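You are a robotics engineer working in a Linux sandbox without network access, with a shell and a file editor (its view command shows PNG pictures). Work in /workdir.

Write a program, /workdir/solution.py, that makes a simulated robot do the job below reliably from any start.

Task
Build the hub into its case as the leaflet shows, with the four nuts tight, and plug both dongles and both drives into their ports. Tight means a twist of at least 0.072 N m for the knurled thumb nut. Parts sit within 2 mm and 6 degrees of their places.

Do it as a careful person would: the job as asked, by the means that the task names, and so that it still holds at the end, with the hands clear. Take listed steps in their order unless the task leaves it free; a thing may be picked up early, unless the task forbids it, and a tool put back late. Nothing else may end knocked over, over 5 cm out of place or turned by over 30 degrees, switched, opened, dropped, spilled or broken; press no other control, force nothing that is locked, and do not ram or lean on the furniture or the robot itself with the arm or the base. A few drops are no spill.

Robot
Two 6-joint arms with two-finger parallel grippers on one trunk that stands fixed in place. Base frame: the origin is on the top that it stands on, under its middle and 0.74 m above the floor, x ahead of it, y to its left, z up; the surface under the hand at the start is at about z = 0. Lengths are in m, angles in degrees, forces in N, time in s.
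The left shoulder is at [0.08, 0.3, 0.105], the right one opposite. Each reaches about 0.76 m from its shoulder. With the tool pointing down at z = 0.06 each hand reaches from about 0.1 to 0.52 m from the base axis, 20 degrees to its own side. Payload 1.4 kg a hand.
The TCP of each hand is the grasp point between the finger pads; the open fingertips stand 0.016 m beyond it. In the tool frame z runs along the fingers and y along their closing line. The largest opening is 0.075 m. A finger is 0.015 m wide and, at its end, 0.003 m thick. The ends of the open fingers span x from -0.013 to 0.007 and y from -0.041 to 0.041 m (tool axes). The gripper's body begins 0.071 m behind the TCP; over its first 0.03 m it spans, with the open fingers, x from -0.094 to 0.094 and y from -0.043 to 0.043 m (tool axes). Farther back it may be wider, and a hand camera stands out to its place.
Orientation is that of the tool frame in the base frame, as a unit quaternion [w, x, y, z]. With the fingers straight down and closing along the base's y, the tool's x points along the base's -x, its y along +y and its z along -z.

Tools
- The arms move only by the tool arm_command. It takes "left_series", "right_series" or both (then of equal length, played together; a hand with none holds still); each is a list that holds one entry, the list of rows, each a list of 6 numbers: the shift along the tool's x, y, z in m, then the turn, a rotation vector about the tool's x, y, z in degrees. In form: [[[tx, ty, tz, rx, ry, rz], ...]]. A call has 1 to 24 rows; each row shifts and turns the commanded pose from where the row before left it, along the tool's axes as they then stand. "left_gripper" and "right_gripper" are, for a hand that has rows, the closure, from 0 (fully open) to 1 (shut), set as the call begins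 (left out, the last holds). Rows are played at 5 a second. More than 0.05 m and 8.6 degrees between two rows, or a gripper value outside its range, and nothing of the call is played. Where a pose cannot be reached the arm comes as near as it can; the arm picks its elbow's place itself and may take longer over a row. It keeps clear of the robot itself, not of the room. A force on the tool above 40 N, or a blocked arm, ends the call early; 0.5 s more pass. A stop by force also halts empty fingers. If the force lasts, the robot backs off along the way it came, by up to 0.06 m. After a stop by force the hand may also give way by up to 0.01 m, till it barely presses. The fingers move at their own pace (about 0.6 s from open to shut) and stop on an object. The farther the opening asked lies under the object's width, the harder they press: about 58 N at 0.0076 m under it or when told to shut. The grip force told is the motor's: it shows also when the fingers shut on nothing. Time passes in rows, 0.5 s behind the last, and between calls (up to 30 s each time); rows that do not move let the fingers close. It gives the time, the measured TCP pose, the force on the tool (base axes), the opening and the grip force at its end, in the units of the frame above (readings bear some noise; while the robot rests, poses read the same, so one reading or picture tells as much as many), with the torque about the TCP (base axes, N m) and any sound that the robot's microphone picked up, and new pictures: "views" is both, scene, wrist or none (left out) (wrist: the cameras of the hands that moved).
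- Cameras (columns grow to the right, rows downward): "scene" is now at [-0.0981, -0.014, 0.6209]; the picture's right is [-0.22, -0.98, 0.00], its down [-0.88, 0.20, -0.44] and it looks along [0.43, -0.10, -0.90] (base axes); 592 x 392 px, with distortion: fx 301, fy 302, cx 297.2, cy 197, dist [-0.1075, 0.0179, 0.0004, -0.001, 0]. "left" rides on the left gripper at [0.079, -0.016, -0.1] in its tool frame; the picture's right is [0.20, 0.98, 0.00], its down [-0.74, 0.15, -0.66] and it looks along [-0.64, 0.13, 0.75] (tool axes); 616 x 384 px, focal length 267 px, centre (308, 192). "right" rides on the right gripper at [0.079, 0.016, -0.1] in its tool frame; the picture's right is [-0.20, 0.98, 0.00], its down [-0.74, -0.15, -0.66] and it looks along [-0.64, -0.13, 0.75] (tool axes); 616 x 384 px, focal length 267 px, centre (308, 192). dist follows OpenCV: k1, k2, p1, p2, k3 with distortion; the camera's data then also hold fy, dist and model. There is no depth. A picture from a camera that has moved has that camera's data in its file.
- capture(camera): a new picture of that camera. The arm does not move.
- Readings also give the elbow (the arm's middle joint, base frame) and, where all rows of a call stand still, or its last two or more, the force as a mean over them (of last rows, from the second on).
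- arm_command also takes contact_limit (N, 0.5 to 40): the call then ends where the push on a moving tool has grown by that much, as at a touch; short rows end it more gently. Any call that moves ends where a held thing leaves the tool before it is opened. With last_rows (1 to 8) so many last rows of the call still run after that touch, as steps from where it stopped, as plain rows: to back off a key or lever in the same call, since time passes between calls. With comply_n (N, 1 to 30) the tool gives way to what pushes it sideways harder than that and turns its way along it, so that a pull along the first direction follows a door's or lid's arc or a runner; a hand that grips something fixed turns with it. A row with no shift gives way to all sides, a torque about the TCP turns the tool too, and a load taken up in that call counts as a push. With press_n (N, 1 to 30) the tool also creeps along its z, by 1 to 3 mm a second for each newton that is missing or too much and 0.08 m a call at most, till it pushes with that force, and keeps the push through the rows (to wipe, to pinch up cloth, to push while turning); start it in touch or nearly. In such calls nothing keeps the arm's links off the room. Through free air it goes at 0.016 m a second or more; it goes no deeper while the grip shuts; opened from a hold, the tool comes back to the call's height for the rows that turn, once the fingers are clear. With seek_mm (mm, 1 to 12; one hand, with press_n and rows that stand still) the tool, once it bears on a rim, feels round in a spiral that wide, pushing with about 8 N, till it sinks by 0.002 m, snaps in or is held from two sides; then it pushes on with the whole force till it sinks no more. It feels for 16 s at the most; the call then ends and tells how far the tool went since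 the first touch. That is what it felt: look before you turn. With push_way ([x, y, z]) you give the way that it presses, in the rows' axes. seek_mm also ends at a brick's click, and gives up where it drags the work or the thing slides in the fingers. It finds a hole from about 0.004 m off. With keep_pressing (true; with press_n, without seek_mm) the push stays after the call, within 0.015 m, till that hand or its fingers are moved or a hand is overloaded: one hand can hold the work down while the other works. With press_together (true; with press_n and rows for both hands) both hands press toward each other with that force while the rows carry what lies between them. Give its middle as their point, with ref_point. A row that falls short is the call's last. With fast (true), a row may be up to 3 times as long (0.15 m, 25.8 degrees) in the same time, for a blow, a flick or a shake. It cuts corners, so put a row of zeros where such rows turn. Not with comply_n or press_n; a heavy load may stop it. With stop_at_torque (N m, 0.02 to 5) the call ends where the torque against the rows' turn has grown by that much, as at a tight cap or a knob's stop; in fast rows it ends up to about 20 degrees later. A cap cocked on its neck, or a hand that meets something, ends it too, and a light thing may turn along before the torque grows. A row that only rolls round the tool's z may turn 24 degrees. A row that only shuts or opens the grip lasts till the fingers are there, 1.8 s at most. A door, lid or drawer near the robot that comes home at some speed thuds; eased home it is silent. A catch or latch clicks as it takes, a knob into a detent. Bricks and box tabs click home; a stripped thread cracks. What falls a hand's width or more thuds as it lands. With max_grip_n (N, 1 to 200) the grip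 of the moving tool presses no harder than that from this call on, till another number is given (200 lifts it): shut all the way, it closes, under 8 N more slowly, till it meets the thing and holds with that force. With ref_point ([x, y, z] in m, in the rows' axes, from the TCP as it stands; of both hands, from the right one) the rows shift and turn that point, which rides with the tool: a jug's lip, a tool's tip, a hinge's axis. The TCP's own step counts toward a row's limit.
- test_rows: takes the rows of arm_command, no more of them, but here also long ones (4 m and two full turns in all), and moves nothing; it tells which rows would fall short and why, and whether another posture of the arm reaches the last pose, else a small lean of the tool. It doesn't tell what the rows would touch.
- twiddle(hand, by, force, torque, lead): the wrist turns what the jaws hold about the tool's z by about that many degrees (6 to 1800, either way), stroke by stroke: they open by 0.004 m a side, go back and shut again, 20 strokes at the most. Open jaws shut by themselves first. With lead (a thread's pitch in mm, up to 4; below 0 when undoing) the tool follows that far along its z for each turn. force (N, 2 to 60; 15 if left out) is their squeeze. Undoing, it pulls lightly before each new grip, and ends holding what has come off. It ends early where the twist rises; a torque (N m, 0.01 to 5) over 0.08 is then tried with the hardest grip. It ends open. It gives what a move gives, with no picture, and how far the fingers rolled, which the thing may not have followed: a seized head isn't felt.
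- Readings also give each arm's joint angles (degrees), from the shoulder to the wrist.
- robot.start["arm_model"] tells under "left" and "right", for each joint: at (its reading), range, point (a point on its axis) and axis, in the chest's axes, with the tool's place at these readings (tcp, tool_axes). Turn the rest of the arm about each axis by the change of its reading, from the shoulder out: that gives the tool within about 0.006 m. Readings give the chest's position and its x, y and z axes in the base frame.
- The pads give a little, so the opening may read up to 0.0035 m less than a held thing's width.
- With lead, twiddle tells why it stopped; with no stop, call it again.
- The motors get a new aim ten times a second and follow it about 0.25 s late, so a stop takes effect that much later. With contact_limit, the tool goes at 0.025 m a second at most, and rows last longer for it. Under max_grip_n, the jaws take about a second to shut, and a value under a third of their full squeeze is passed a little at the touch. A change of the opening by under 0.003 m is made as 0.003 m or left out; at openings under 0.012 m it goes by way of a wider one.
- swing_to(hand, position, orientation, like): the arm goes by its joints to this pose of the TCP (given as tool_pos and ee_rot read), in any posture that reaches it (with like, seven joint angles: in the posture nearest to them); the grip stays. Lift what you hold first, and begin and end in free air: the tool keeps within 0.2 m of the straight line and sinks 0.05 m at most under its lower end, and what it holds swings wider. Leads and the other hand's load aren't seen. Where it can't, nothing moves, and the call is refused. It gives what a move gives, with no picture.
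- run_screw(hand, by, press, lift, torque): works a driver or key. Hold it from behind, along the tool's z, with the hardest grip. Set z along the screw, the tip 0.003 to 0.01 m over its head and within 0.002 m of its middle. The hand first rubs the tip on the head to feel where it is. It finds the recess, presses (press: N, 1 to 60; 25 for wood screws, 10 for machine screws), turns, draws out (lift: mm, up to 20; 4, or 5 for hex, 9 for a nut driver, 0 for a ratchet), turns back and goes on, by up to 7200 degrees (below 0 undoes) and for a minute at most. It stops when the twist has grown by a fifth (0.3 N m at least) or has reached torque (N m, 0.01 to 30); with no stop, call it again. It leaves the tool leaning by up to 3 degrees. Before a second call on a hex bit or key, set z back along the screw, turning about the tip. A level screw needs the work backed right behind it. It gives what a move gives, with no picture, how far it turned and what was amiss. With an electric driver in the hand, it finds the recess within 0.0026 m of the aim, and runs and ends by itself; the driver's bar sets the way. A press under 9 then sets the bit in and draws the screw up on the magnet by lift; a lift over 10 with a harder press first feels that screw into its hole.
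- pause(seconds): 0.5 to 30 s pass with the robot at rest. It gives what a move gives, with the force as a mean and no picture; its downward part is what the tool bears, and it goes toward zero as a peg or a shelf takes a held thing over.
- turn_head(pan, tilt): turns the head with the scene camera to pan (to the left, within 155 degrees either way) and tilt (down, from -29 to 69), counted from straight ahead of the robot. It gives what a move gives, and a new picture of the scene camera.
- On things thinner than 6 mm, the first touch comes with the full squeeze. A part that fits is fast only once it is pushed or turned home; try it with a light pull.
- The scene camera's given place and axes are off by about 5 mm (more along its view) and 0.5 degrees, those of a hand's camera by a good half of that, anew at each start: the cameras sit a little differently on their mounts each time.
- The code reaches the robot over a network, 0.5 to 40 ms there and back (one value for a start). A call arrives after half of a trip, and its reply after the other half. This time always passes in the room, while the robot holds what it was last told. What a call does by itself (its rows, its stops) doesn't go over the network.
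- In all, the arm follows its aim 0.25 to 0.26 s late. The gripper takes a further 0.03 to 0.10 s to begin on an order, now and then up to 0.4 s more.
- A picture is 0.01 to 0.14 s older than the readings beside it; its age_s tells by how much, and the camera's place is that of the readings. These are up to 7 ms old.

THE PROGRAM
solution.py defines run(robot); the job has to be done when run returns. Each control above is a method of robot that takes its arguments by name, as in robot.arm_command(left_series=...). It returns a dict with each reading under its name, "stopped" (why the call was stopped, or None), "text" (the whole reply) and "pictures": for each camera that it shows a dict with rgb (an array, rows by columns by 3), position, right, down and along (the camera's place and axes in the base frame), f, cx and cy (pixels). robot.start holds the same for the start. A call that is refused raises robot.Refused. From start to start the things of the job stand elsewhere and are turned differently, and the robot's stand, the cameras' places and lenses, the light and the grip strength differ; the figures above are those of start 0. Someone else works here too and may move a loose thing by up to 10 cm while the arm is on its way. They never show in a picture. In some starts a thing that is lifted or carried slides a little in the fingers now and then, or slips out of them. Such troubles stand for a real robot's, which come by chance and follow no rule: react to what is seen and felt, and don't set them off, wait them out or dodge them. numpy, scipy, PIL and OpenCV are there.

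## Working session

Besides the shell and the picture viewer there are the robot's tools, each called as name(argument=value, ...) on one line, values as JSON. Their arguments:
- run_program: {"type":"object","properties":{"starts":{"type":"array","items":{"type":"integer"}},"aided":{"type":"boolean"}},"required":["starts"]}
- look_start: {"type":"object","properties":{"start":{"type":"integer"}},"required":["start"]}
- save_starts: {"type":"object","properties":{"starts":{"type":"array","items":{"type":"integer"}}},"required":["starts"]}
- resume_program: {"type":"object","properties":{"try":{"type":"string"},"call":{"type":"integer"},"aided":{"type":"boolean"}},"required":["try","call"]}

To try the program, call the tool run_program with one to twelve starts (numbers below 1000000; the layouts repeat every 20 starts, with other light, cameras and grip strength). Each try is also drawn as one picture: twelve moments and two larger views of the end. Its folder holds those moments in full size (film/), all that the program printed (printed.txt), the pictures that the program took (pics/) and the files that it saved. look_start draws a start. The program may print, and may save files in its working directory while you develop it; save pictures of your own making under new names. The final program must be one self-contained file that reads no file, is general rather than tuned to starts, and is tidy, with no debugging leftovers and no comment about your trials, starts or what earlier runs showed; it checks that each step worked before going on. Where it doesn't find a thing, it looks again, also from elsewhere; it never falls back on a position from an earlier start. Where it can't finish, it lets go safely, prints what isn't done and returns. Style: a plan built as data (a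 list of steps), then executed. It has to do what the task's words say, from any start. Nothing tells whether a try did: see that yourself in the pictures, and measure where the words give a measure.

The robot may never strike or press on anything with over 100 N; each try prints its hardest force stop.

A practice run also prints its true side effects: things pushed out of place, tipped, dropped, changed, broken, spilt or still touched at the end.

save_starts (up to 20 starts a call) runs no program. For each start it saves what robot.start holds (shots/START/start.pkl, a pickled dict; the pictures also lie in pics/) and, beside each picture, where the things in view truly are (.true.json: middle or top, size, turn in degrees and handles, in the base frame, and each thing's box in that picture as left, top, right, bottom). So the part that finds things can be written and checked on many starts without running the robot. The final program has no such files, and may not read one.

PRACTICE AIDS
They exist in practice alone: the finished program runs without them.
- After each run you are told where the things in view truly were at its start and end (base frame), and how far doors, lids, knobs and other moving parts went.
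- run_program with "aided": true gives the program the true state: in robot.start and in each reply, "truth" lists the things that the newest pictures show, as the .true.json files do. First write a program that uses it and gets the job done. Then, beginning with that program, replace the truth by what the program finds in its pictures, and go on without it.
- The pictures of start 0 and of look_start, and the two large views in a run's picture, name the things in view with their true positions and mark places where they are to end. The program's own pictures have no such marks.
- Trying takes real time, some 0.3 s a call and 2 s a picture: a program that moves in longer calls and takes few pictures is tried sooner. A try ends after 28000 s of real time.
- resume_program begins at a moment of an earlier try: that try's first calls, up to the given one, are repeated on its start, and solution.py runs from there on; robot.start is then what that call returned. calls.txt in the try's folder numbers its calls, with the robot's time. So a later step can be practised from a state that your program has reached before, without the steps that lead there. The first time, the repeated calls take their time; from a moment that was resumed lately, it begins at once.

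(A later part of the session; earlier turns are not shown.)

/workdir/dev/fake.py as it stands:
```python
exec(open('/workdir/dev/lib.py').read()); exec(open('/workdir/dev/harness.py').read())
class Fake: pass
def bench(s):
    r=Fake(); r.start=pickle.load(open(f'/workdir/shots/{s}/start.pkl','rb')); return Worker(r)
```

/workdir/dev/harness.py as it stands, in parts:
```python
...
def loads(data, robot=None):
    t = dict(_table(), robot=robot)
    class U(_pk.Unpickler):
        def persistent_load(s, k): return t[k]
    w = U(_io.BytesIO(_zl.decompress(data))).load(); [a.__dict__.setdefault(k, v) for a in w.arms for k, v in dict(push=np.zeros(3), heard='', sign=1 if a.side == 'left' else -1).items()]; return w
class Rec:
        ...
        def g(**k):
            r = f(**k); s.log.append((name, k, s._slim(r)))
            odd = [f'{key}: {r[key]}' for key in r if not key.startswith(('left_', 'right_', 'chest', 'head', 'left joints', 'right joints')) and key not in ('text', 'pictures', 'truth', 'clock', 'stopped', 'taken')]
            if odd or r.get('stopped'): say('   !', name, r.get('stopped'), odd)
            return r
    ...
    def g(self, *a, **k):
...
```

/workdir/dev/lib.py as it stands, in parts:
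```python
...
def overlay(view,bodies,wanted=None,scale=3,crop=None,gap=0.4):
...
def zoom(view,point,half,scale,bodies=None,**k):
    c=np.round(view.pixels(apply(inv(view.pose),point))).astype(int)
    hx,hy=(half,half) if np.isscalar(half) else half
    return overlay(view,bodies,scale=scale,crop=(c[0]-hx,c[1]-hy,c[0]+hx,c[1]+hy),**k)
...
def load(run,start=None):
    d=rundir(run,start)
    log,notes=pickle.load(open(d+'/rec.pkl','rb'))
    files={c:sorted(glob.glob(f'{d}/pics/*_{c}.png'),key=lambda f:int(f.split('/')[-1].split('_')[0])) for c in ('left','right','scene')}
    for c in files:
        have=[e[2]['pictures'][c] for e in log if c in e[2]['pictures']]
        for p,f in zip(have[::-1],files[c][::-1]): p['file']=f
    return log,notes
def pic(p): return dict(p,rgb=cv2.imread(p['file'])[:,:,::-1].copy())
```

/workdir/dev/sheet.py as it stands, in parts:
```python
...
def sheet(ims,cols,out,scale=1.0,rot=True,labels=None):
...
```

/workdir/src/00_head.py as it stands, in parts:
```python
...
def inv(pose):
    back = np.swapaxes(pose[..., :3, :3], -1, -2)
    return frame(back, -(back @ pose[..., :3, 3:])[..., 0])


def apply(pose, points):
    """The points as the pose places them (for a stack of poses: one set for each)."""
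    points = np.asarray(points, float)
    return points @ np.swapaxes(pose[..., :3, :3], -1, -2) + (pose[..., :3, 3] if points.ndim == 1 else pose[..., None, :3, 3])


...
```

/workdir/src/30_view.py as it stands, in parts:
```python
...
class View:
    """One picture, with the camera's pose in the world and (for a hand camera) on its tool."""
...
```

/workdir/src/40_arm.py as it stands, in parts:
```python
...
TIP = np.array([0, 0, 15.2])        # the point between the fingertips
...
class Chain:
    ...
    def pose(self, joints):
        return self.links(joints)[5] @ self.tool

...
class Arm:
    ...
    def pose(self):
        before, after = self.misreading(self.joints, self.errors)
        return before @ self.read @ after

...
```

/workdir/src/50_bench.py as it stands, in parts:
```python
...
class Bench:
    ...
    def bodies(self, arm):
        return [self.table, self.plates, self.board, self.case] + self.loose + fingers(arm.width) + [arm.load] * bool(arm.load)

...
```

run_program(starts=[21,23,25,29,31,33,39,22,24,28], aided=true)

```text
start 21: the program ran to its end; ended at 2120 s after 1162 calls; force stops 0; side effects: none; picture: runs/029_start21/film.png
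truly, at the start (base frame, m): soldered hub middle [0.371, 0.23, 0.028], turned -90.0 degrees; case cover middle [0.371, -0.04, 0.026], turned -90.0 degrees; knurled thumb nut middle [0.405, -0.131, 0.006], turned 0.0 degrees; knurled thumb nut middle [0.348, 0.01, 0.015], turned 174.0 degrees; knurled thumb nut middle [0.328, 0.192, 0.015], turned -82.0 degrees; short dongle middle [0.449, 0.205, 0.023], turned -90.0 degrees; long drive middle [0.437, -0.06, 0.023], turned -90.0 degrees; short dongle middle [0.449, -0.015, 0.023], turned -90.0 degrees; long drive middle [0.437, 0.25, 0.023], turned -90.0 degrees; yellow towel middle [0.361, 0.481, 0.022], its own corners [[0.413, 0.592, 0.007], [0.317, 0.58, 0.001], [0.3, 0.523, 0.009], [0.439, 0.389, 0.001]], 20% lying open; teal t-shirt middle [0.318, -0.479, 0.046], its own corners (two of the hem, then the upper outer ends) [[0.219, -0.436, 0.002], [0.251, -0.455, 0.001], [0.221, -0.519, 0.03], [0.221, -0.504, 0.004]], the middle of its top edge [0.376, -0.5, 0.078], 12% lying open; case bottom middle [0.361, 0.095, 0.043], turned -90.0 degrees; case kit board middle [0.371, 0.095, 0.015], turned -90.0 degrees; hub case leaflet middle [0.645, 0.082, 0.133], turned -91.0 degrees
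truly, at the end (base frame, m): soldered hub middle [0.361, 0.095, 0.044], turned -90.0 degrees; case cover middle [0.361, 0.095, 0.055], turned -90.0 degrees; short spacer middle [0.338, 0.119, 0.036], turned 25.0 degrees; long spacer middle [0.337, 0.119, 0.047], turned 30.0 degrees; knurled thumb nut middle [0.384, 0.072, 0.061], turned -120.0 degrees; knurled thumb nut middle [0.384, 0.119, 0.061], turned -156.0 degrees; knurled thumb nut middle [0.337, 0.119, 0.061], turned -120.0 degrees; knurled thumb nut middle [0.337, 0.072, 0.061], turned -71.0 degrees; short dongle middle [0.349, 0.129, 0.044], turned -180.0 degrees; long drive middle [0.373, 0.141, 0.044], turned -180.0 degrees; short dongle middle [0.373, 0.062, 0.044], turned 0.0 degrees; long drive middle [0.349, 0.05, 0.044], turned 0.0 degrees; teal t-shirt middle [0.318, -0.479, 0.046], its own corners (two of the hem, then the upper outer ends) [[0.219, -0.436, 0.002], [0.251, -0.455, 0.001], [0.221, -0.519, 0.03], [0.221, -0.504, 0.004]], the middle of its top edge [0.376, -0.5, 0.078], 12% lying open; yellow towel middle [0.361, 0.481, 0.022], its own corners [[0.413, 0.592, 0.007], [0.317, 0.58, 0.001], [0.3, 0.523, 0.009], [0.439, 0.389, 0.001]], 20% lying open; case bottom middle [0.36, 0.096, 0.043], turned -90.0 degrees; case kit board middle [0.371, 0.096, 0.015], turned -90.0 degrees
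[805] RETRY the nut has slipped out of the fingers
[1101] STEP 17 plug_in blue drive [-11.85 -65.5   12.45]

start 23: the program ran to its end; ended at 1590 s after 858 calls; force stops 0; side effects: none; picture: runs/029_start23/film.png
truly, at the start (base frame, m): soldered hub middle [0.371, 0.08, 0.028], turned -90.0 degrees; case cover middle [0.371, -0.19, 0.026], turned -90.0 degrees; knurled thumb nut middle [0.389, -0.108, 0.015], turned -18.0 degrees; short dongle middle [0.449, 0.055, 0.023], turned -90.0 degrees; long drive middle [0.437, -0.21, 0.023], turned -90.0 degrees; short dongle middle [0.449, -0.165, 0.023], turned -90.0 degrees; long drive middle [0.437, 0.1, 0.023], turned -90.0 degrees; yellow towel middle [0.361, 0.331, 0.022], its own corners [[0.413, 0.442, 0.007], [0.317, 0.43, 0.001], [0.3, 0.373, 0.009], [0.439, 0.239, 0.001]], 20% lying open; case bottom middle [0.361, -0.055, 0.043], turned -90.0 degrees; case kit board middle [0.371, -0.055, 0.015], turned -90.0 degrees; teal t-shirt middle [0.318, -0.629, 0.046], its own corners (two of the hem, then the upper outer ends) [[0.219, -0.586, 0.002], [0.251, -0.605, 0.001], [0.221, -0.669, 0.03], [0.221, -0.654, 0.004]], the middle of its top edge [0.376, -0.65, 0.078], 12% lying open; hub case leaflet middle [0.64, -0.036, 0.133], turned -89.0 degrees
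truly, at the end (base frame, m): soldered hub middle [0.361, -0.055, 0.044], turned -91.0 degrees; case cover middle [0.361, -0.054, 0.055], turned -91.0 degrees; short spacer middle [0.384, -0.078, 0.036], turned -153.0 degrees; short spacer middle [0.384, -0.032, 0.036], turned -22.0 degrees; short spacer middle [0.338, -0.031, 0.036], turned -31.0 degrees; short spacer middle [0.338, -0.078, 0.036], turned 27.0 degrees; knurled thumb nut middle [0.338, -0.031, 0.061], turned 141.0 degrees; knurled thumb nut middle [0.528, -0.218, 0.006], turned 72.0 degrees; knurled thumb nut middle [0.337, -0.078, 0.061], turned 23.0 degrees; knurled thumb nut middle [0.384, -0.078, 0.061], turned -52.0 degrees; short dongle middle [0.449, 0.055, 0.023], turned -90.0 degrees; long drive middle [0.437, -0.21, 0.023], turned -90.0 degrees; short dongle middle [0.449, -0.165, 0.023], turned -90.0 degrees; long drive middle [0.437, 0.1, 0.023], turned -90.0 degrees; yellow towel middle [0.361, 0.331, 0.022], its own corners [[0.413, 0.442, 0.007], [0.317, 0.43, 0.001], [0.3, 0.373, 0.009], [0.439, 0.239, 0.001]], 20% lying open; teal t-shirt middle [0.318, -0.629, 0.046], its own corners (two of the hem, then the upper outer ends) [[0.219, -0.586, 0.002], [0.251, -0.605, 0.001], [0.221, -0.669, 0.03], [0.221, -0.654, 0.004]], the middle of its top edge [0.376, -0.65, 0.078], 12% lying open
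[846] RETRY no hand can take the nut
[848] RETRY no hand can take the nut
[850] RETRY no hand can take the nut
[852] RETRY no hand can take the nut
[854] RETRY no hand can take the nut
[858] ENDED no hand can take the nut
[842] STEP 13 screw nut [23.4 23.4 29.1]

start 25: the program ran to its end; ended at 2200 s after 1191 calls; force stops 0; side effects: none; picture: runs/029_start25/film.png
truly, at the start (base frame, m): soldered hub middle [0.321, 0.18, 0.028], turned -90.0 degrees; case cover middle [0.321, -0.09, 0.026], turned -90.0 degrees; knurled thumb nut middle [0.412, -0.196, 0.005], turned -113.0 degrees; knurled thumb nut middle [0.318, -0.131, 0.015], turned -63.0 degrees; knurled thumb nut middle [0.286, -0.047, 0.015], turned 37.0 degrees; knurled thumb nut middle [0.28, -0.079, 0.015], turned 51.0 degrees; short dongle middle [0.399, 0.155, 0.023], turned -90.0 degrees; long drive middle [0.387, -0.11, 0.023], turned -90.0 degrees; short dongle middle [0.399, -0.065, 0.023], turned -90.0 degrees; long drive middle [0.387, 0.2, 0.023], turned -90.0 degrees; yellow towel middle [0.311, 0.431, 0.022], its own corners [[0.363, 0.542, 0.007], [0.267, 0.53, 0.001], [0.25, 0.473, 0.009], [0.389, 0.339, 0.001]], 20% lying open; teal t-shirt middle [0.268, -0.529, 0.046], its own corners (two of the hem, then the upper outer ends) [[0.169, -0.486, 0.002], [0.201, -0.505, 0.001], [0.171, -0.569, 0.03], [0.171, -0.554, 0.004]], the middle of its top edge [0.326, -0.55, 0.078], 12% lying open; case bottom middle [0.311, 0.045, 0.043], turned -90.0 degrees; case kit board middle [0.321, 0.045, 0.015], turned -90.0 degrees; hub case leaflet middle [0.591, 0.047, 0.133], turned -91.0 degrees
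truly, at the end (base frame, m): soldered hub middle [0.311, 0.045, 0.044], turned -90.0 degrees; case cover middle [0.311, 0.045, 0.055], turned -91.0 degrees; short spacer middle [0.288, 0.022, 0.036], turned 158.0 degrees; long spacer middle [0.334, 0.068, 0.047], turned 142.0 degrees; long spacer middle [0.288, 0.022, 0.047], turned -131.0 degrees; short spacer middle [0.288, 0.069, 0.036], turned -63.0 degrees; long spacer middle [0.288, 0.069, 0.047], turned -169.0 degrees; knurled thumb nut middle [0.334, 0.069, 0.061], turned -112.0 degrees; knurled thumb nut middle [0.334, 0.022, 0.061], turned -17.0 degrees; knurled thumb nut middle [0.288, 0.022, 0.061], turned 53.0 degrees; knurled thumb nut middle [0.288, 0.069, 0.061], turned 1.0 degrees; short dongle middle [0.299, 0.079, 0.044], turned 180.0 degrees; long drive middle [0.323, 0.091, 0.044], turned 180.0 degrees; short dongle middle [0.323, 0.012, 0.044], turned 0.0 degrees; long drive middle [0.299, 0.0, 0.044], turned 0.0 degrees; yellow towel middle [0.311, 0.431, 0.022], its own corners [[0.363, 0.542, 0.007], [0.267, 0.53, 0.001], [0.25, 0.473, 0.009], [0.389, 0.339, 0.001]], 20% lying open
[1130] STEP 17 plug_in blue drive [-11.85 -65.5   12.45]

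start 29: the program ran to its end; ended at 2526 s after 1327 calls; force stops 0; side effects: none; picture: runs/029_start29/film.png
truly, at the start (base frame, m): soldered hub middle [0.371, 0.08, 0.028], turned -90.0 degrees; case cover middle [0.371, -0.19, 0.026], turned -90.0 degrees; knurled thumb nut middle [0.407, 0.187, 0.005], turned -136.0 degrees; knurled thumb nut middle [0.364, 0.176, 0.006], turned -151.0 degrees; knurled thumb nut middle [0.46, -0.253, 0.015], turned 3.0 degrees; knurled thumb nut middle [0.504, -0.081, 0.015], turned -164.0 degrees; short dongle middle [0.449, 0.055, 0.023], turned -90.0 degrees; long drive middle [0.437, -0.21, 0.023], turned -90.0 degrees; short dongle middle [0.449, -0.165, 0.023], turned -90.0 degrees; long drive middle [0.437, 0.1, 0.023], turned -90.0 degrees; yellow towel middle [0.361, 0.331, 0.022], its own corners [[0.413, 0.442, 0.007], [0.317, 0.43, 0.001], [0.3, 0.373, 0.009], [0.439, 0.239, 0.001]], 20% lying open; case bottom middle [0.361, -0.055, 0.043], turned -90.0 degrees; case kit board middle [0.371, -0.055, 0.015], turned -90.0 degrees; teal t-shirt middle [0.318, -0.629, 0.046], its own corners (two of the hem, then the upper outer ends) [[0.219, -0.586, 0.002], [0.251, -0.605, 0.001], [0.221, -0.669, 0.03], [0.221, -0.654, 0.004]], the middle of its top edge [0.376, -0.65, 0.078], 12% lying open; hub case leaflet middle [0.644, -0.034, 0.133], turned -89.0 degrees
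truly, at the end (base frame, m): soldered hub middle [0.36, -0.063, 0.044], turned -90.0 degrees; case cover middle [0.36, -0.063, 0.055], turned -90.0 degrees; long spacer middle [0.337, -0.086, 0.047], turned -1.0 degrees; short spacer middle [0.337, -0.086, 0.036], turned -160.0 degrees; knurled thumb nut middle [0.337, -0.086, 0.061], turned 61.0 degrees; short dongle middle [0.347, -0.019, 0.024], turned 172.0 degrees; long drive middle [0.437, -0.213, 0.023], turned -90.0 degrees; short dongle middle [0.449, -0.168, 0.023], turned -90.0 degrees; long drive middle [0.436, 0.097, 0.023], turned -90.0 degrees; yellow towel middle [0.361, 0.331, 0.022], its own corners [[0.413, 0.442, 0.007], [0.317, 0.43, 0.001], [0.3, 0.373, 0.009], [0.439, 0.239, 0.001]], 20% lying open; teal t-shirt middle [0.318, -0.629, 0.046], its own corners (two of the hem, then the upper outer ends) [[0.219, -0.586, 0.002], [0.251, -0.605, 0.001], [0.221, -0.669, 0.03], [0.221, -0.654, 0.004]], the middle of its top edge [0.376, -0.65, 0.078], 12% lying open; case bottom middle [0.36, -0.063, 0.043], turned -90.0 degrees; case kit board middle [0.371, -0.062, 0.015], turned -90.0 degrees; blue test lead middle [0.393, 0.77, 0.002]
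[1154] RETRY no hand can take the dongle
[1206] RETRY no hand can take the dongle
[1221] RETRY the left arm did not get through
[1271] RETRY no hand can take the dongle
[1322] RETRY no hand can take the dongle
[1327] ENDED no hand can take the dongle
[1020] STEP 14 plug_in dongle [-11.85  41.5   12.45]

start 31: the program ran to its end; ended at 565 s after 283 calls; force stops 0; side effects: none; picture: runs/029_start31/film.png
truly, at the start (base frame, m): soldered hub middle [0.271, 0.08, 0.028], turned -90.0 degrees; case cover middle [0.271, -0.19, 0.026], turned -90.0 degrees; long spacer middle [0.114, 0.093, 0.003], turned 92.0 degrees; knurled thumb nut middle [0.233, -0.186, 0.015], turned -10.0 degrees; knurled thumb nut middle [0.262, -0.134, 0.015], turned -104.0 degrees; knurled thumb nut middle [0.243, -0.232, 0.015], turned 67.0 degrees; knurled thumb nut middle [0.406, -0.247, 0.015], turned -22.0 degrees; short dongle middle [0.349, 0.055, 0.023], turned -90.0 degrees; long drive middle [0.337, -0.21, 0.023], turned -90.0 degrees; short dongle middle [0.349, -0.165, 0.023], turned -90.0 degrees; long drive middle [0.337, 0.1, 0.023], turned -90.0 degrees; yellow towel middle [0.261, 0.331, 0.022], its own corners [[0.313, 0.442, 0.007], [0.217, 0.43, 0.001], [0.2, 0.373, 0.009], [0.339, 0.239, 0.001]], 20% lying open; hub case leaflet middle [0.536, -0.061, 0.133], turned -91.0 degrees; case bottom middle [0.261, -0.055, 0.043], turned -90.0 degrees; case kit board middle [0.271, -0.055, 0.015], turned -90.0 degrees; teal t-shirt middle [0.218, -0.629, 0.046], its own corners (two of the hem, then the upper outer ends) [[0.119, -0.586, 0.002], [0.151, -0.605, 0.001], [0.121, -0.669, 0.03], [0.121, -0.654, 0.004]], the middle of its top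 edge [0.276, -0.65, 0.078], 12% lying open
truly, at the end (base frame, m): soldered hub middle [0.261, -0.055, 0.044], turned -90.0 degrees; case cover middle [0.271, -0.19, 0.026], turned -90.0 degrees; short spacer middle [0.238, -0.032, 0.036], turned -79.0 degrees; long spacer middle [0.238, -0.078, 0.047], turned 45.0 degrees; short spacer middle [0.284, -0.031, 0.036], turned -118.0 degrees; long spacer middle [0.114, 0.093, 0.003], turned 92.0 degrees; long spacer middle [0.238, -0.031, 0.047], turned -121.0 degrees; short spacer middle [0.284, -0.078, 0.036], turned 164.0 degrees; knurled thumb nut middle [0.233, -0.186, 0.015], turned -10.0 degrees; knurled thumb nut middle [0.262, -0.134, 0.015], turned -104.0 degrees; knurled thumb nut middle [0.243, -0.232, 0.015], turned 67.0 degrees; knurled thumb nut middle [0.406, -0.247, 0.015], turned -22.0 degrees; long drive middle [0.337, -0.21, 0.023], turned -90.0 degrees; short dongle middle [0.349, -0.165, 0.023], turned -90.0 degrees; case bottom middle [0.261, -0.055, 0.043], turned -90.0 degrees; case kit board middle [0.271, -0.055, 0.015], turned -90.0 degrees
While clearing the hands: the left arm did not get through.
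While clearing the hands: the left arm did not get through.
[268] RETRY the left arm did not get through
[271] RETRY the left arm did not get through
[274] RETRY the left arm did not get through
[277] RETRY the left arm did not get through
[279] RETRY the left arm did not get through
[283] ENDED the left arm did not get through
[259] STEP 7 stack long spacer [ 23.4 -23.4  15.6]

start 33: the program ran to its end; ended at 204 s after 80 calls; force stops 0; side effects: none; picture: runs/029_start33/film.png
truly, at the start (base frame, m): soldered hub middle [0.371, 0.03, 0.028], turned -90.0 degrees; case cover middle [0.371, -0.24, 0.026], turned -90.0 degrees; knurled thumb nut middle [0.439, -0.163, 0.015], turned 142.0 degrees; knurled thumb nut middle [0.463, 0.15, 0.006], turned 149.0 degrees; short dongle middle [0.449, 0.005, 0.023], turned -90.0 degrees; long drive middle [0.437, -0.26, 0.023], turned -90.0 degrees; short dongle middle [0.449, -0.215, 0.023], turned -90.0 degrees; long drive middle [0.437, 0.05, 0.023], turned -90.0 degrees; yellow towel middle [0.361, 0.281, 0.022], its own corners [[0.413, 0.392, 0.007], [0.317, 0.38, 0.001], [0.3, 0.323, 0.009], [0.439, 0.189, 0.001]], 20% lying open; case bottom middle [0.361, -0.105, 0.043], turned -90.0 degrees; case kit board middle [0.371, -0.105, 0.015], turned -90.0 degrees; hub case leaflet middle [0.638, -0.082, 0.133], turned -90.0 degrees; teal t-shirt middle [0.318, -0.679, 0.046], its own corners (two of the hem, then the upper outer ends) [[0.219, -0.636, 0.002], [0.251, -0.655, 0.001], [0.221, -0.719, 0.03], [0.221, -0.704, 0.004]], the middle of its top edge [0.376, -0.7, 0.078], 12% lying open; blue test lead middle [0.393, 0.72, 0.002]
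truly, at the end (base frame, m): soldered hub middle [0.371, 0.03, 0.028], turned -90.0 degrees; case cover middle [0.371, -0.24, 0.026], turned -90.0 degrees; long spacer middle [0.267, -0.103, 0.016], turned 150.0 degrees; short spacer middle [0.256, -0.21, 0.019], turned -90.0 degrees; short spacer middle [0.256, -0.246, 0.019], turned -90.0 degrees; long spacer middle [0.164, -0.258, 0.006], turned -30.0 degrees; knurled thumb nut middle [0.439, -0.163, 0.015], turned 142.0 degrees; knurled thumb nut middle [0.421, -0.038, 0.015], turned -92.0 degrees; short dongle middle [0.449, 0.005, 0.023], turned -90.0 degrees; long drive middle [0.437, -0.26, 0.023], turned -90.0 degrees; short dongle middle [0.449, -0.215, 0.023], turned -90.0 degrees; long drive middle [0.437, 0.05, 0.023], turned -90.0 degrees; case bottom middle [0.361, -0.105, 0.043], turned -90.0 degrees; case kit board middle [0.371, -0.105, 0.015], turned -90.0 degrees; teal t-shirt middle [0.318, -0.679, 0.046], its own corners (two of the hem, then the upper outer ends) [[0.219, -0.636, 0.002], [0.251, -0.655, 0.001], [0.221, -0.719, 0.03], [0.221, -0.704, 0.004]], the middle of its top edge [0.376, -0.7, 0.078], 12% lying open
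[80] ENDED the left arm did not get through

start 39: the program ran to its end; ended at 3386 s after 1679 calls; force stops 0; side effects: none; picture: runs/029_start39/film.png
truly, at the start (base frame, m): soldered hub middle [0.371, 0.23, 0.028], turned -90.0 degrees; case cover middle [0.371, -0.04, 0.026], turned -90.0 degrees; knurled thumb nut middle [0.411, 0.322, 0.006], turned 0.0 degrees; knurled thumb nut middle [0.425, 0.15, 0.015], turned -168.0 degrees; knurled thumb nut middle [0.336, 0.175, 0.015], turned 89.0 degrees; short dongle middle [0.449, 0.205, 0.023], turned -90.0 degrees; long drive middle [0.437, -0.06, 0.023], turned -90.0 degrees; short dongle middle [0.449, -0.015, 0.023], turned -90.0 degrees; long drive middle [0.437, 0.25, 0.023], turned -90.0 degrees; teal t-shirt middle [0.318, -0.479, 0.046], its own corners (two of the hem, then the upper outer ends) [[0.219, -0.436, 0.002], [0.251, -0.455, 0.001], [0.221, -0.519, 0.03], [0.221, -0.504, 0.004]], the middle of its top edge [0.376, -0.5, 0.078], 12% lying open; yellow towel middle [0.361, 0.481, 0.022], its own corners [[0.413, 0.592, 0.007], [0.317, 0.58, 0.001], [0.3, 0.523, 0.009], [0.439, 0.389, 0.001]], 20% lying open; case bottom middle [0.361, 0.095, 0.043], turned -90.0 degrees; case kit board middle [0.371, 0.095, 0.015], turned -90.0 degrees; hub case leaflet middle [0.636, 0.095, 0.133], turned -90.0 degrees
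truly, at the end (base frame, m): soldered hub middle [0.361, 0.096, 0.046], turned -90.0 degrees; case cover middle [0.361, 0.097, 0.057], turned -90.0 degrees; long spacer middle [0.384, 0.073, 0.051], turned -72.0 degrees; short spacer middle [0.338, 0.073, 0.039], turned -146.0 degrees; long spacer middle [0.338, 0.12, 0.048], turned 114.0 degrees; short spacer middle [0.384, 0.072, 0.039], turned -68.0 degrees; long spacer middle [0.338, 0.073, 0.051], turned 136.0 degrees; long spacer middle [0.385, 0.12, 0.048], turned 68.0 degrees; knurled thumb nut middle [0.385, 0.121, 0.061], turned 112.0 degrees; knurled thumb nut middle [0.384, 0.074, 0.064], turned 129.0 degrees; knurled thumb nut middle [0.338, 0.121, 0.061], turned -157.0 degrees; knurled thumb nut middle [0.338, 0.074, 0.064], turned 98.0 degrees; short dongle middle [0.35, 0.13, 0.044], turned 180.0 degrees; long drive middle [0.437, -0.059, 0.023], turned -90.0 degrees; short dongle middle [0.372, 0.062, 0.039], turned 1.0 degrees; long drive middle [0.437, 0.251, 0.023], turned -90.0 degrees
[1244] RETRY the dongle is not to be found
[1348] RETRY the dongle is not to be found
[1458] RETRY the dongle is not to be found
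[1566] RETRY the dongle is not to be found
[1674] RETRY the dongle is not to be found
[1679] ENDED the dongle is not to be found
[983] STEP 15 plug_in dongle [ 11.85 -41.5   12.45]

start 22: the program ran to its end; ended at 2344 s after 1305 calls; force stops 0; side effects: none; picture: runs/029_start22/film.png
truly, at the start (base frame, m): soldered hub middle [0.321, 0.08, 0.028], turned -90.0 degrees; case cover middle [0.321, -0.19, 0.026], turned -90.0 degrees; knurled thumb nut middle [0.463, -0.164, 0.015], turned -32.0 degrees; knurled thumb nut middle [0.439, 0.161, 0.015], turned 110.0 degrees; short dongle middle [0.399, 0.055, 0.023], turned -90.0 degrees; long drive middle [0.387, -0.21, 0.023], turned -90.0 degrees; short dongle middle [0.399, -0.165, 0.023], turned -90.0 degrees; long drive middle [0.387, 0.1, 0.023], turned -90.0 degrees; yellow towel middle [0.311, 0.331, 0.022], its own corners [[0.363, 0.442, 0.007], [0.267, 0.43, 0.001], [0.25, 0.373, 0.009], [0.389, 0.239, 0.001]], 20% lying open; case bottom middle [0.311, -0.055, 0.043], turned -90.0 degrees; case kit board middle [0.321, -0.055, 0.015], turned -90.0 degrees; hub case leaflet middle [0.597, -0.032, 0.133], turned -90.0 degrees; teal t-shirt middle [0.268, -0.629, 0.046], its own corners (two of the hem, then the upper outer ends) [[0.169, -0.586, 0.002], [0.201, -0.605, 0.001], [0.171, -0.669, 0.03], [0.171, -0.654, 0.004]], the middle of its top edge [0.326, -0.65, 0.078], 12% lying open
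truly, at the end (base frame, m): soldered hub middle [0.311, -0.061, 0.044], turned -90.0 degrees; case cover middle [0.311, -0.061, 0.055], turned -90.0 degrees; short spacer middle [0.334, -0.038, 0.036], turned -48.0 degrees; long spacer middle [0.288, -0.038, 0.047], turned 131.0 degrees; short spacer middle [0.287, -0.038, 0.036], turned -28.0 degrees; long spacer middle [0.334, -0.084, 0.047], turned -89.0 degrees; long spacer middle [0.334, -0.038, 0.047], turned -5.0 degrees; knurled thumb nut middle [0.288, -0.038, 0.061], turned -35.0 degrees; knurled thumb nut middle [0.334, -0.038, 0.061], turned 110.0 degrees; knurled thumb nut middle [0.334, -0.084, 0.061], turned 9.0 degrees; short dongle middle [0.299, -0.036, 0.036], turned -178.0 degrees; long drive middle [0.323, -0.015, 0.044], turned 180.0 degrees; short dongle middle [0.323, -0.095, 0.044], turned 0.0 degrees; long drive middle [0.299, -0.107, 0.044], turned 0.0 degrees; yellow towel middle [0.311, 0.331, 0.022], its own corners [[0.363, 0.442, 0.007], [0.267, 0.43, 0.001], [0.25, 0.373, 0.009], [0.389, 0.239, 0.001]], 20% lying open; teal t-shirt middle [0.268, -0.629, 0.046], its own corners (two of the hem, then the upper outer ends) [[0.169, -0.586, 0.002], [0.201, -0.605, 0.001], [0.171, -0.669, 0.03], [0.171, -0.654, 0.004]], the middle of its top edge [0.326, -0.65, 0.078], 12% lying open
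[932] RETRY the nut does not get tight
[1041] RETRY the nut does not get tight
[1265] STEP 17 plug_in blue drive [-11.85 -65.5   12.45]

start 24: the program ran to its end; ended at 2204 s after 1233 calls; force stops 0; side effects: none; picture: runs/029_start24/film.png
truly, at the start (base frame, m): soldered hub middle [0.371, 0.18, 0.028], turned -90.0 degrees; case cover middle [0.371, -0.09, 0.026], turned -90.0 degrees; knurled thumb nut middle [0.49, 0.249, 0.015], turned -107.0 degrees; knurled thumb nut middle [0.34, 0.253, 0.015], turned -151.0 degrees; short dongle middle [0.449, 0.155, 0.023], turned -90.0 degrees; long drive middle [0.437, -0.11, 0.023], turned -90.0 degrees; short dongle middle [0.449, -0.065, 0.023], turned -90.0 degrees; long drive middle [0.437, 0.2, 0.023], turned -90.0 degrees; yellow towel middle [0.361, 0.431, 0.022], its own corners [[0.413, 0.542, 0.007], [0.317, 0.53, 0.001], [0.3, 0.473, 0.009], [0.439, 0.339, 0.001]], 20% lying open; teal t-shirt middle [0.318, -0.529, 0.046], its own corners (two of the hem, then the upper outer ends) [[0.219, -0.486, 0.002], [0.251, -0.505, 0.001], [0.221, -0.569, 0.03], [0.221, -0.554, 0.004]], the middle of its top edge [0.376, -0.55, 0.078], 12% lying open; case bottom middle [0.361, 0.045, 0.043], turned -90.0 degrees; case kit board middle [0.371, 0.045, 0.015], turned -90.0 degrees; hub case leaflet middle [0.635, 0.068, 0.133], turned -89.0 degrees
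truly, at the end (base frame, m): soldered hub middle [0.361, 0.046, 0.044], turned -90.0 degrees; case cover middle [0.361, 0.046, 0.055], turned -90.0 degrees; long spacer middle [0.338, 0.07, 0.047], turned -172.0 degrees; short spacer middle [0.338, 0.023, 0.036], turned -153.0 degrees; long spacer middle [0.384, 0.069, 0.047], turned 103.0 degrees; short spacer middle [0.338, 0.07, 0.036], turned -47.0 degrees; knurled thumb nut middle [0.338, 0.07, 0.061], turned 170.0 degrees; knurled thumb nut middle [0.384, 0.07, 0.061], turned -176.0 degrees; short dongle middle [0.349, 0.08, 0.044], turned 180.0 degrees; long drive middle [0.373, 0.092, 0.044], turned 180.0 degrees; short dongle middle [0.373, 0.012, 0.044], turned 0.0 degrees; long drive middle [0.349, 0.0, 0.044], turned 0.0 degrees; yellow towel middle [0.361, 0.431, 0.022], its own corners [[0.413, 0.542, 0.007], [0.317, 0.53, 0.001], [0.3, 0.473, 0.009], [0.439, 0.339, 0.001]], 20% lying open; teal t-shirt middle [0.318, -0.529, 0.046], its own corners (two of the hem, then the upper outer ends) [[0.219, -0.486, 0.002], [0.251, -0.505, 0.001], [0.221, -0.569, 0.03], [0.221, -0.554, 0.004]], the middle of its top edge [0.376, -0.55, 0.078], 12% lying open; case bottom middle [0.361, 0.046, 0.043], turned -90.0 degrees; case kit board middle [0.371, 0.047, 0.015], turned -90.0 degrees
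[758] RETRY the nut does not get tight
[870] RETRY the nut does not get tight
[1147] STEP 17 plug_in blue drive [-11.85 -65.5   12.45]

start 28: the program ran to its end; ended at 2133 s after 1141 calls; force stops 0; side effects: none; picture: runs/029_start28/film.png
truly, at the start (base frame, m): soldered hub middle [0.321, 0.23, 0.028], turned -90.0 degrees; case cover middle [0.321, -0.04, 0.026], turned -90.0 degrees; knurled thumb nut middle [0.441, -0.118, 0.015], turned 109.0 degrees; knurled thumb nut middle [0.293, 0.271, 0.015], turned 70.0 degrees; knurled thumb nut middle [0.349, 0.147, 0.015], turned -77.0 degrees; knurled thumb nut middle [0.437, 0.273, 0.015], turned -2.0 degrees; short dongle middle [0.399, 0.205, 0.023], turned -90.0 degrees; long drive middle [0.387, -0.06, 0.023], turned -90.0 degrees; short dongle middle [0.399, -0.015, 0.023], turned -90.0 degrees; long drive middle [0.387, 0.25, 0.023], turned -90.0 degrees; yellow towel middle [0.311, 0.481, 0.022], its own corners [[0.363, 0.592, 0.007], [0.267, 0.58, 0.001], [0.25, 0.523, 0.009], [0.389, 0.389, 0.001]], 20% lying open; teal t-shirt middle [0.268, -0.479, 0.046], its own corners (two of the hem, then the upper outer ends) [[0.169, -0.436, 0.002], [0.201, -0.455, 0.001], [0.171, -0.519, 0.03], [0.171, -0.504, 0.004]], the middle of its top edge [0.326, -0.5, 0.078], 12% lying open; case bottom middle [0.311, 0.095, 0.043], turned -90.0 degrees; case kit board middle [0.321, 0.095, 0.015], turned -90.0 degrees; hub case leaflet middle [0.589, 0.106, 0.133], turned -91.0 degrees
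truly, at the end (base frame, m): soldered hub middle [0.311, 0.096, 0.044], turned -90.0 degrees; case cover middle [0.311, 0.095, 0.055], turned -90.0 degrees; short spacer middle [0.288, 0.119, 0.036], turned 108.0 degrees; long spacer middle [0.288, 0.119, 0.047], turned -164.0 degrees; knurled thumb nut middle [0.334, 0.119, 0.061], turned -163.0 degrees; knurled thumb nut middle [0.287, 0.073, 0.061], turned 53.0 degrees; knurled thumb nut middle [0.334, 0.072, 0.061], turned -95.0 degrees; knurled thumb nut middle [0.288, 0.119, 0.061], turned -21.0 degrees; short dongle middle [0.299, 0.129, 0.044], turned 180.0 degrees; long drive middle [0.323, 0.141, 0.044], turned 180.0 degrees; short dongle middle [0.323, 0.062, 0.044], turned 0.0 degrees; long drive middle [0.299, 0.05, 0.044], turned 0.0 degrees; teal t-shirt middle [0.268, -0.479, 0.046], its own corners (two of the hem, then the upper outer ends) [[0.169, -0.436, 0.002], [0.201, -0.455, 0.001], [0.171, -0.519, 0.03], [0.171, -0.504, 0.004]], the middle of its top edge [0.326, -0.5, 0.078], 12% lying open; yellow towel middle [0.311, 0.481, 0.022], its own corners [[0.363, 0.592, 0.007], [0.267, 0.58, 0.001], [0.25, 0.523, 0.009], [0.389, 0.389, 0.001]], 20% lying open; case bottom middle [0.311, 0.096, 0.043], turned -90.0 degrees; case kit board middle [0.321, 0.096, 0.015], turned -90.0 degrees
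[493] RETRY the nut is not where it was
[1069] STEP 17 plug_in blue drive [-11.85 -65.5   12.45]
```

```bash
cd /workdir; cat > dev/g.sh <<'EOF'
#!/bin/bash
# g.sh run start from to [pattern] [width]
f=$(ls -d /workdir/runs/$(printf %03d $1)_start$2)/log.txt
awk -v a=$3 -v b=$4 '{n=substr($1,2)+0; if ($1 ~ /^\[[0-9]+\]$/) c=n; if (c>=a && c<=b) print}' $f | grep -E "${5:-.}" | sed 's/  */ /g; s/\[ /[/g; s/ \]/]/g' | cut -c1-${6:-170}
EOF
chmod +x dev/g.sh; for s in 22 29 39; do echo == $s; dev/g.sh 29 $s 900 1330 "STEP 1[4-7]|pushed|confirm|RETRY|pick|!|peck" 200| head -40; done
```

```text
== 22
[932] RETRY the nut does not get tight
[1041] RETRY the nut does not get tight
[1073] confirm 0.93 53 [-0.05 0.01 -0.03]
[1073] STEP 14 plug_in dongle [-11.85 41.5 12.45]
[1073] pick dongle left [70. 110. 22.5] lean 0.0 yaw,tilt [-0. 38.] -> [-21.85 41.5 43.95] [-90. 38.] merit -7.03
[1092] peck 0.0 0.0
[1097] pushed [-0.87 -1.08 -1.18 -1.06] [-1.03 -0.05 -3.69 -0.2 1.91 1.46] 
[1104] peck 0.0 0.0
[1109] pushed [-0.28 -0.53 -0.47 -0.71] [-0.69 0.22 -0.69 -0.22 1.56 1.55] 
[1116] peck 0.0 0.0
[1121] pushed [0.19 0.08 0.2 -0.16] [-0.13 1.13 1.3 -0.05 1.34 1.5] 
[1126] peck 0.9 0.0
[1131] pushed [-0.01 0.3 -0.04 0.17] [0.19 0.05 -0.63 -0.23 1.41 1.29] 
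[1135] peck -0.9 0.0
[1140] pushed [0.51 0.5 0.26 0.41] [0.43 0.22 1.53 -0.14 1.33 1.43] 
[1144] peck 0.0 0.8
[1149] pushed [0.81 0.7 0.49 0.45] [0.47 1.76 -0.33 -0.04 1.47 1.32] 
[1155] peck 0.0 -0.8
[1165] pushed [3.71 4.04 4.54 5.98 8.53 12.32 12.03 12.97 19.18] [19.15 -3.57 12.16 0.12 -3.26 -0.21] 
[1174] confirm 0.43 27 [-0. -4.76 0.38]
[1177] confirm 0.41 137 [0.33 -1.44 0.01]
[1177] STEP 15 plug_in dongle [11.85 -41.5 12.45]
[1177] pick dongle right [70. -110. 22.5] lean 0.0 yaw,tilt [-0. 38.] -> [1.85 -41.5 43.95] [90. 38.] merit -5.58
[1198] peck 0.0 0.0
[1204] ! arm_command None ['heard: snap']
[1204] pushed [2.91 3.06 4.16 4.9 9.65] [9.65 -0.86 0.19 -0.29 -0.23 0.11] snap
[1211] confirm 0.72 36 [0.35 -0.42 0.36]
[1211] STEP 16 plug_in red drive [11.85 65.5 12.45]
[1211] pick red drive right [46. -155. 22.5] lean 0.0 yaw,tilt [-0. 10.] -> [-100. 50. 14.83] [30. 10.] merit -5.44
[1228] pick red drive left [-99.78 50.85 13.7] lean 0.0 yaw,tilt [30. 5.] -> [1.85 65.5 43.95] [-90. 5.] merit -3.84
[1251] peck 0.0 0.0
[1257] ! arm_command None ['heard: snap']
[1257] pushed [1.69 1.93 3.32 3.52 8.06] [8.07 -2.52 0.09 -0.52 0.05 0.12] snap
[1265] confirm 0.88 74 [0.16 0.54 -0.09]
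[1265] STEP 17 plug_in blue drive [-11.85 -65.5 12.45]
[1265] pick blue drive right [46. 155. 22.5] lean 0.0 yaw,tilt [-0. 25.] -> [-21.85 -65.5 43.95] [90. 25.] merit -4.65
[1285] peck 0.0 0.0
[1291] ! arm_command None ['heard: snap']
[1291] pushed [2.72 2.69 3.92 4.31 9.57] [9.56 -0.36 0.39 0.11 -0.4 0.15] snap
[1299] confirm 0.84 61 [0.06 0.13 -0.]
== 29
[1020] confirm 0.84 41 [-0.17 0.01 -0.4]
[1020] STEP 14 plug_in dongle [-11.85 41.5 12.45]
[1020] pick dongle left [70. 110. 22.5] lean 0.0 yaw,tilt [-0. 38.] -> [-21.85 41.5 43.95] [-90. 38.] merit -8.35
[1039] peck 0.0 0.0
[1049] pushed [1.24 1.23 1.78 2.34 3.23 3.98 4.31 5.74 8.99] [8.98 1.44 -1.25 0.15 0.16 0.17] 
[1057] confirm 0.0 9 [0. 0. 0.]
[1060] confirm 0.08 96 [0. 0. 0.]
[1062] confirm 0.0 77 [0. 0. 0.]
[1064] confirm 0.0 72 [0. 0. 0.]
[1066] confirm 0.0 71 [0. 0. 0.]
[1066] RETRY the dongle is not at its seat
[1104] ! arm_command None ['left hand out of reach, approached as far as the arm can: row 10 (row 10: the arm would meet the other arm; short by 0.002 m and 3.0 degrees)']
[1104] RETRY the left arm did not get through
[1154] RETRY no hand can take the dongle
[1206] RETRY no hand can take the dongle
[1221] ! arm_command None ['left hand out of reach, approached as far as the arm can: row 11 (row 11: the arm would meet the other arm; short by 0.006 m and 1.0 degrees)']
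[1221] RETRY the left arm did not get through
[1271] RETRY no hand can take the dongle
[1322] RETRY no hand can take the dongle
== 39
[945] confirm 0.79 49 [0.01 0.08 0.3]
[945] STEP 14 plug_in dongle [-11.85 41.5 12.45]
[945] pick dongle left [70. 110. 22.5] lean 0.0 yaw,tilt [-0. 38.] -> [-21.85 41.5 43.95] [-90. 38.] merit -5.83
[965] peck 0.0 0.0
[972] ! arm_command None ['heard: snap']
[972] pushed [2.34 2.58 3.25 4.17 4.87 9.77] [9.79 -1.17 0.86 -0.43 -0.06 -0.4] snap
[980] confirm 0.31 10 [0. 0. 0.]
[983] confirm 0.83 130 [0.43 -0.31 -0.57]
[983] STEP 15 plug_in dongle [11.85 -41.5 12.45]
[983] pick dongle right [70. -110. 22.5] lean 0.0 yaw,tilt [-0. 38.] -> [1.85 -41.5 43.95] [90. 38.] merit -9.6
[1004] peck 0.0 0.0
[1014] pushed [9.31 9.73 11.56 12.09 12.36 12.32 12.26 12.39 12.66] [12.61 0.99 4.05 -0.21 -0.82 0.15] 
[1023] confirm 0.05 54 [0. 0. 0.]
[1027] confirm 0.19 108 [0. 0. 0.]
[1029] confirm 0.28 58 [0. 0. 0.]
[1031] confirm 0.2 66 [0. 0. 0.]
[1033] confirm 0.41 70 [1.11 2.81 -1.13]
[1033] RETRY the dongle is not at its seat
[1137] RETRY the dongle is not to be found
[1244] RETRY the dongle is not to be found
```

```bash
cd /workdir && dev/g.sh 29 22 1073 1125 . 190; echo; dev/g.sh 29 39 983 1014 . 190; echo; dev/g.sh 29 29 1020 1049 . 190
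```

```text
[1073] look left note 298 placed share 0.82 n 1041 [-0.62 -0.69 0.11 -0.02 -0. 0.07] [0.21 -0.07 0. 0. 0. -0.81]
[1073] locate nut note 299 share 0.93 n 53 [13.88 23.01 60.57] [-0.05 0.01 -0.03 0. 0. 0.]
[1073] confirm 0.93 53 [-0.05 0.01 -0.03]
[1073] CHECKPOINT 14
[1073] STEP 14 plug_in dongle [-11.85 41.5 12.45]
[1073] pick dongle left [70. 110. 22.5] lean 0.0 yaw,tilt [-0. 38.] -> [-21.85 41.5 43.95] [-90. 38.] merit -7.03
[1075] look left note 300 placed share 0.8 n 682 [0.43 0.49 0.1 -0.06 -0.17 -0.04] [0.47 -0.43 0. 0. 0. -0.97]
[1075] locate dongle note 301 share 0.85 n 75 [70.42 109.76 22.5] [0.42 -0.24 0. 0. 0. 0.72]
[1079] grip 5.8 13.8 45.0
[1081] look left note 302 placed share 0.7 n 579 [-0.61 1.08 -0.28 0.32 0.25 0.19] [0.08 -0.28 0. 0. 0. -1.11]
[1081] load note 303 share 0.57 n 39 [2.95 -0. 11.98] [-0.98 -0. -0.09 0. 0.14 0.]
[1088] look left note 304 placed share 0.76 n 527 [-0.31 0.48 0.27 0.02 0.15 0.16] [0.13 -0.89 0. 0. 0. -0.77]
[1088] load note 305 share 0.43 n 27 [2.95 -0. 11.97] [0. -0. 0. 0. -0.01 0.]
[1092] approached [0.87 1.09 0.1] trim [-0.14 -2.07 -1.63]
[1092] peck 0.0 0.0
[1097] pushed [-0.87 -1.08 -1.18 -1.06] [-1.03 -0.05 -3.69 -0.2 1.91 1.46] 
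[1101] look left note 306 placed share 0.74 n 527 [-0.48 0.25 0.14 0.04 0.04 0.1] [-0.11 -1.06 0. 0. 0. -0.27]
[1101] load note 307 share 0.43 n 27 [2.95 -0. 11.97] [-0. 0. 0. 0. -0.01 0.]
[1104] approached [-0.21 0.07 -0.11] trim [-0.6 -2.07 -1.34]
[1104] peck 0.0 0.0
[1109] pushed [-0.28 -0.53 -0.47 -0.71] [-0.69 0.22 -0.69 -0.22 1.56 1.55] 
[1112] look left note 308 placed share 0.76 n 529 [0.5 0.9 -0.18 -0. 0.05 0.09] [-0.13 -0.95 0. 0. 0. 0.25]
[1112] load note 309 share 0.4 n 27 [2.95 -0. 11.98] [-0. -0. -0.01 0. 0.01 0.]
[1116] approached [-0.03 -0.21 -0.7] trim [0.03 -2.07 -0.93]
[1116] peck 0.0 0.0
[1121] pushed [0.19 0.08 0.2 -0.16] [-0.13 1.13 1.3 -0.05 1.34 1.5] 
[1124] look left note 310 placed share 0.76 n 524 [0.37 0.19 -0.68 0.07 0.02 0.06] [-0.22 -1.05 0. 0. 0. 0.01]
[1124] load note 311 share 0.48 n 18 [2.96 -0. 11.98] [-0. -0. -0. 0. 0. 0.]

[983] look left note 250 placed share 0.76 n 917 [0.15 0.05 -0.12 -0.08 -0.08 0.04] [-0.11 -0.68 0. 0. 0. 0.01]
[983] locate dongle note 251 share 0.83 n 130 [-21.54 40.51 43.38] [0.31 0.43 -0.57 0. 0. 0.]
[983] confirm 0.83 130 [0.43 -0.31 -0.57]
[983] CHECKPOINT 15
[983] STEP 15 plug_in dongle [11.85 -41.5 12.45]
[983] pick dongle right [70. -110. 22.5] lean 0.0 yaw,tilt [-0. 38.] -> [1.85 -41.5 43.95] [90. 38.] merit -9.6
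[987] look right note 252 placed share 0.68 n 638 [0.68 0.53 0.38 0.15 -0.09 -0.11] [-0.02 -0.14 0. 0. 0. -0.37]
[987] locate dongle note 253 share 0.73 n 76 [69.28 -109.8 22.5] [-0.72 0.2 0. 0. 0. -1.14]
[991] grip 5.8 13.9 46.9
[993] look right note 254 placed share 0.66 n 619 [0.62 0.12 -0.38 0.07 -0.33 -0.12] [0.29 0.07 0. 0. 0. -0.23]
[993] load note 255 share 0.63 n 38 [1.48 -0.01 12.37] [-0.07 -0.01 0. 0. -0.07 0.]
[1000] look right note 256 placed share 0.62 n 563 [0.5 -0.09 -0.55 -0.12 0.02 -0.01] [-0.31 0.21 0. 0. 0. -0.4]
[1000] load note 257 share 0.48 n 30 [0.21 0.01 11.11] [0.23 0.01 1.78 0. -11.3 0.]
[1004] approached [0.71 0.97 0.17] trim [-0.01 0.93 -0.16]
[1004] peck 0.0 0.0
[1014] pushed [9.31 9.73 11.56 12.09 12.36 12.32 12.26 12.39 12.66] [12.61 0.99 4.05 -0.21 -0.82 0.15] 

[1020] look right note 264 placed share 0.85 n 552 [0.26 -0.31 0.2 -0.04 0.08 -0.01] [-0.02 -0.1 0. 0. 0. -1.11]
[1020] locate nut note 265 share 0.84 n 41 [13.66 22.85 60.2] [-0.17 0.01 -0.4 0. 0. 0.]
[1020] confirm 0.84 41 [-0.17 0.01 -0.4]
[1020] CHECKPOINT 14
[1020] STEP 14 plug_in dongle [-11.85 41.5 12.45]
[1020] pick dongle left [70. 110. 22.5] lean 0.0 yaw,tilt [-0. 38.] -> [-21.85 41.5 43.95] [-90. 38.] merit -8.35
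[1023] look left note 266 placed share 0.74 n 610 [0.19 0.11 0.29 0.03 -0.24 -0.05] [0.25 -0.71 0. 0. 0. -0.94]
[1023] locate dongle note 267 share 0.85 n 76 [70.72 109.81 22.5] [0.72 -0.19 0. 0. 0. 0.65]
[1026] grip 5.8 13.9 52.3
[1028] look left note 268 placed share 0.6 n 583 [-0.47 0.62 0.01 0.37 0.32 0.] [0.23 -0.22 0. 0. 0. -0.79]
[1028] load note 269 share 0.71 n 38 [2.77 0.01 11.24] [-1.01 0.01 -0.1 0. 0.68 0.]
[1035] look left note 270 placed share 0.74 n 556 [0.51 0.6 -0.78 0.04 0.16 -0.12] [0.23 -0.87 0. 0. 0. -0.5]
[1035] load note 271 share 0.64 n 47 [2.95 0.01 11.34] [-0.08 0. -0.19 0. -0.01 0.]
[1039] approached [0.42 0.08 0.59] trim [0.71 -0.59 -0.2]
[1039] peck 0.0 0.0
[1049] pushed [1.24 1.23 1.78 2.34 3.23 3.98 4.31 5.74 8.99] [8.98 1.44 -1.25 0.15 0.16 0.17] 
```

```bash
cd /workdir && cat > dev/v.py <<'EOF'
"""v.py half scale cols run:start:note[n],note.. ...   zoomed overlays round the fingertips (n: no overlay; b: both)"""
exec(open('/workdir/dev/fake.py').read())
def note_view(log,n):
    w=loads(n['state']); arm=[a for a in w.arms if a.side==n['side']][0]
    v=View(pic(log[n['call']][2]['pictures'][n['side']]),n['pose'],n['mount']); v.bodies=w.bodies(arm); return w,arm,v
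if __name__=='__main__':
    half,scale,cols=int(sys.argv[1]),float(sys.argv[2]),int(sys.argv[3]); ims=[]; labels=[]
    for arg in sys.argv[4:]:
        r,s,ns=arg.split(':'); log,notes=load(int(r),int(s))
        for a in ns.split(','):
            n=notes[int(a.rstrip('nb'))]; w,arm,v=note_view(log,n)
            for B in [None] if a.endswith('n') else [None,v.bodies] if a.endswith('b') else [v.bodies]:
                ims.append(zoom(v,apply(v.pose@inv(v.mount),TIP+(-8,0,6)),half,scale,B) if half else overlay(v,B,scale=scale)); labels.append(f'{s}:{a}')
    sheet(ims,cols,'/tmp/s.png',labels=labels)
EOF
OMP_NUM_THREADS=1 python dev/v.py 50 3.5 4 29:22:303b,305b 29:39:255b,257b 29:29:269b,271b
```

```text
(no output)
```

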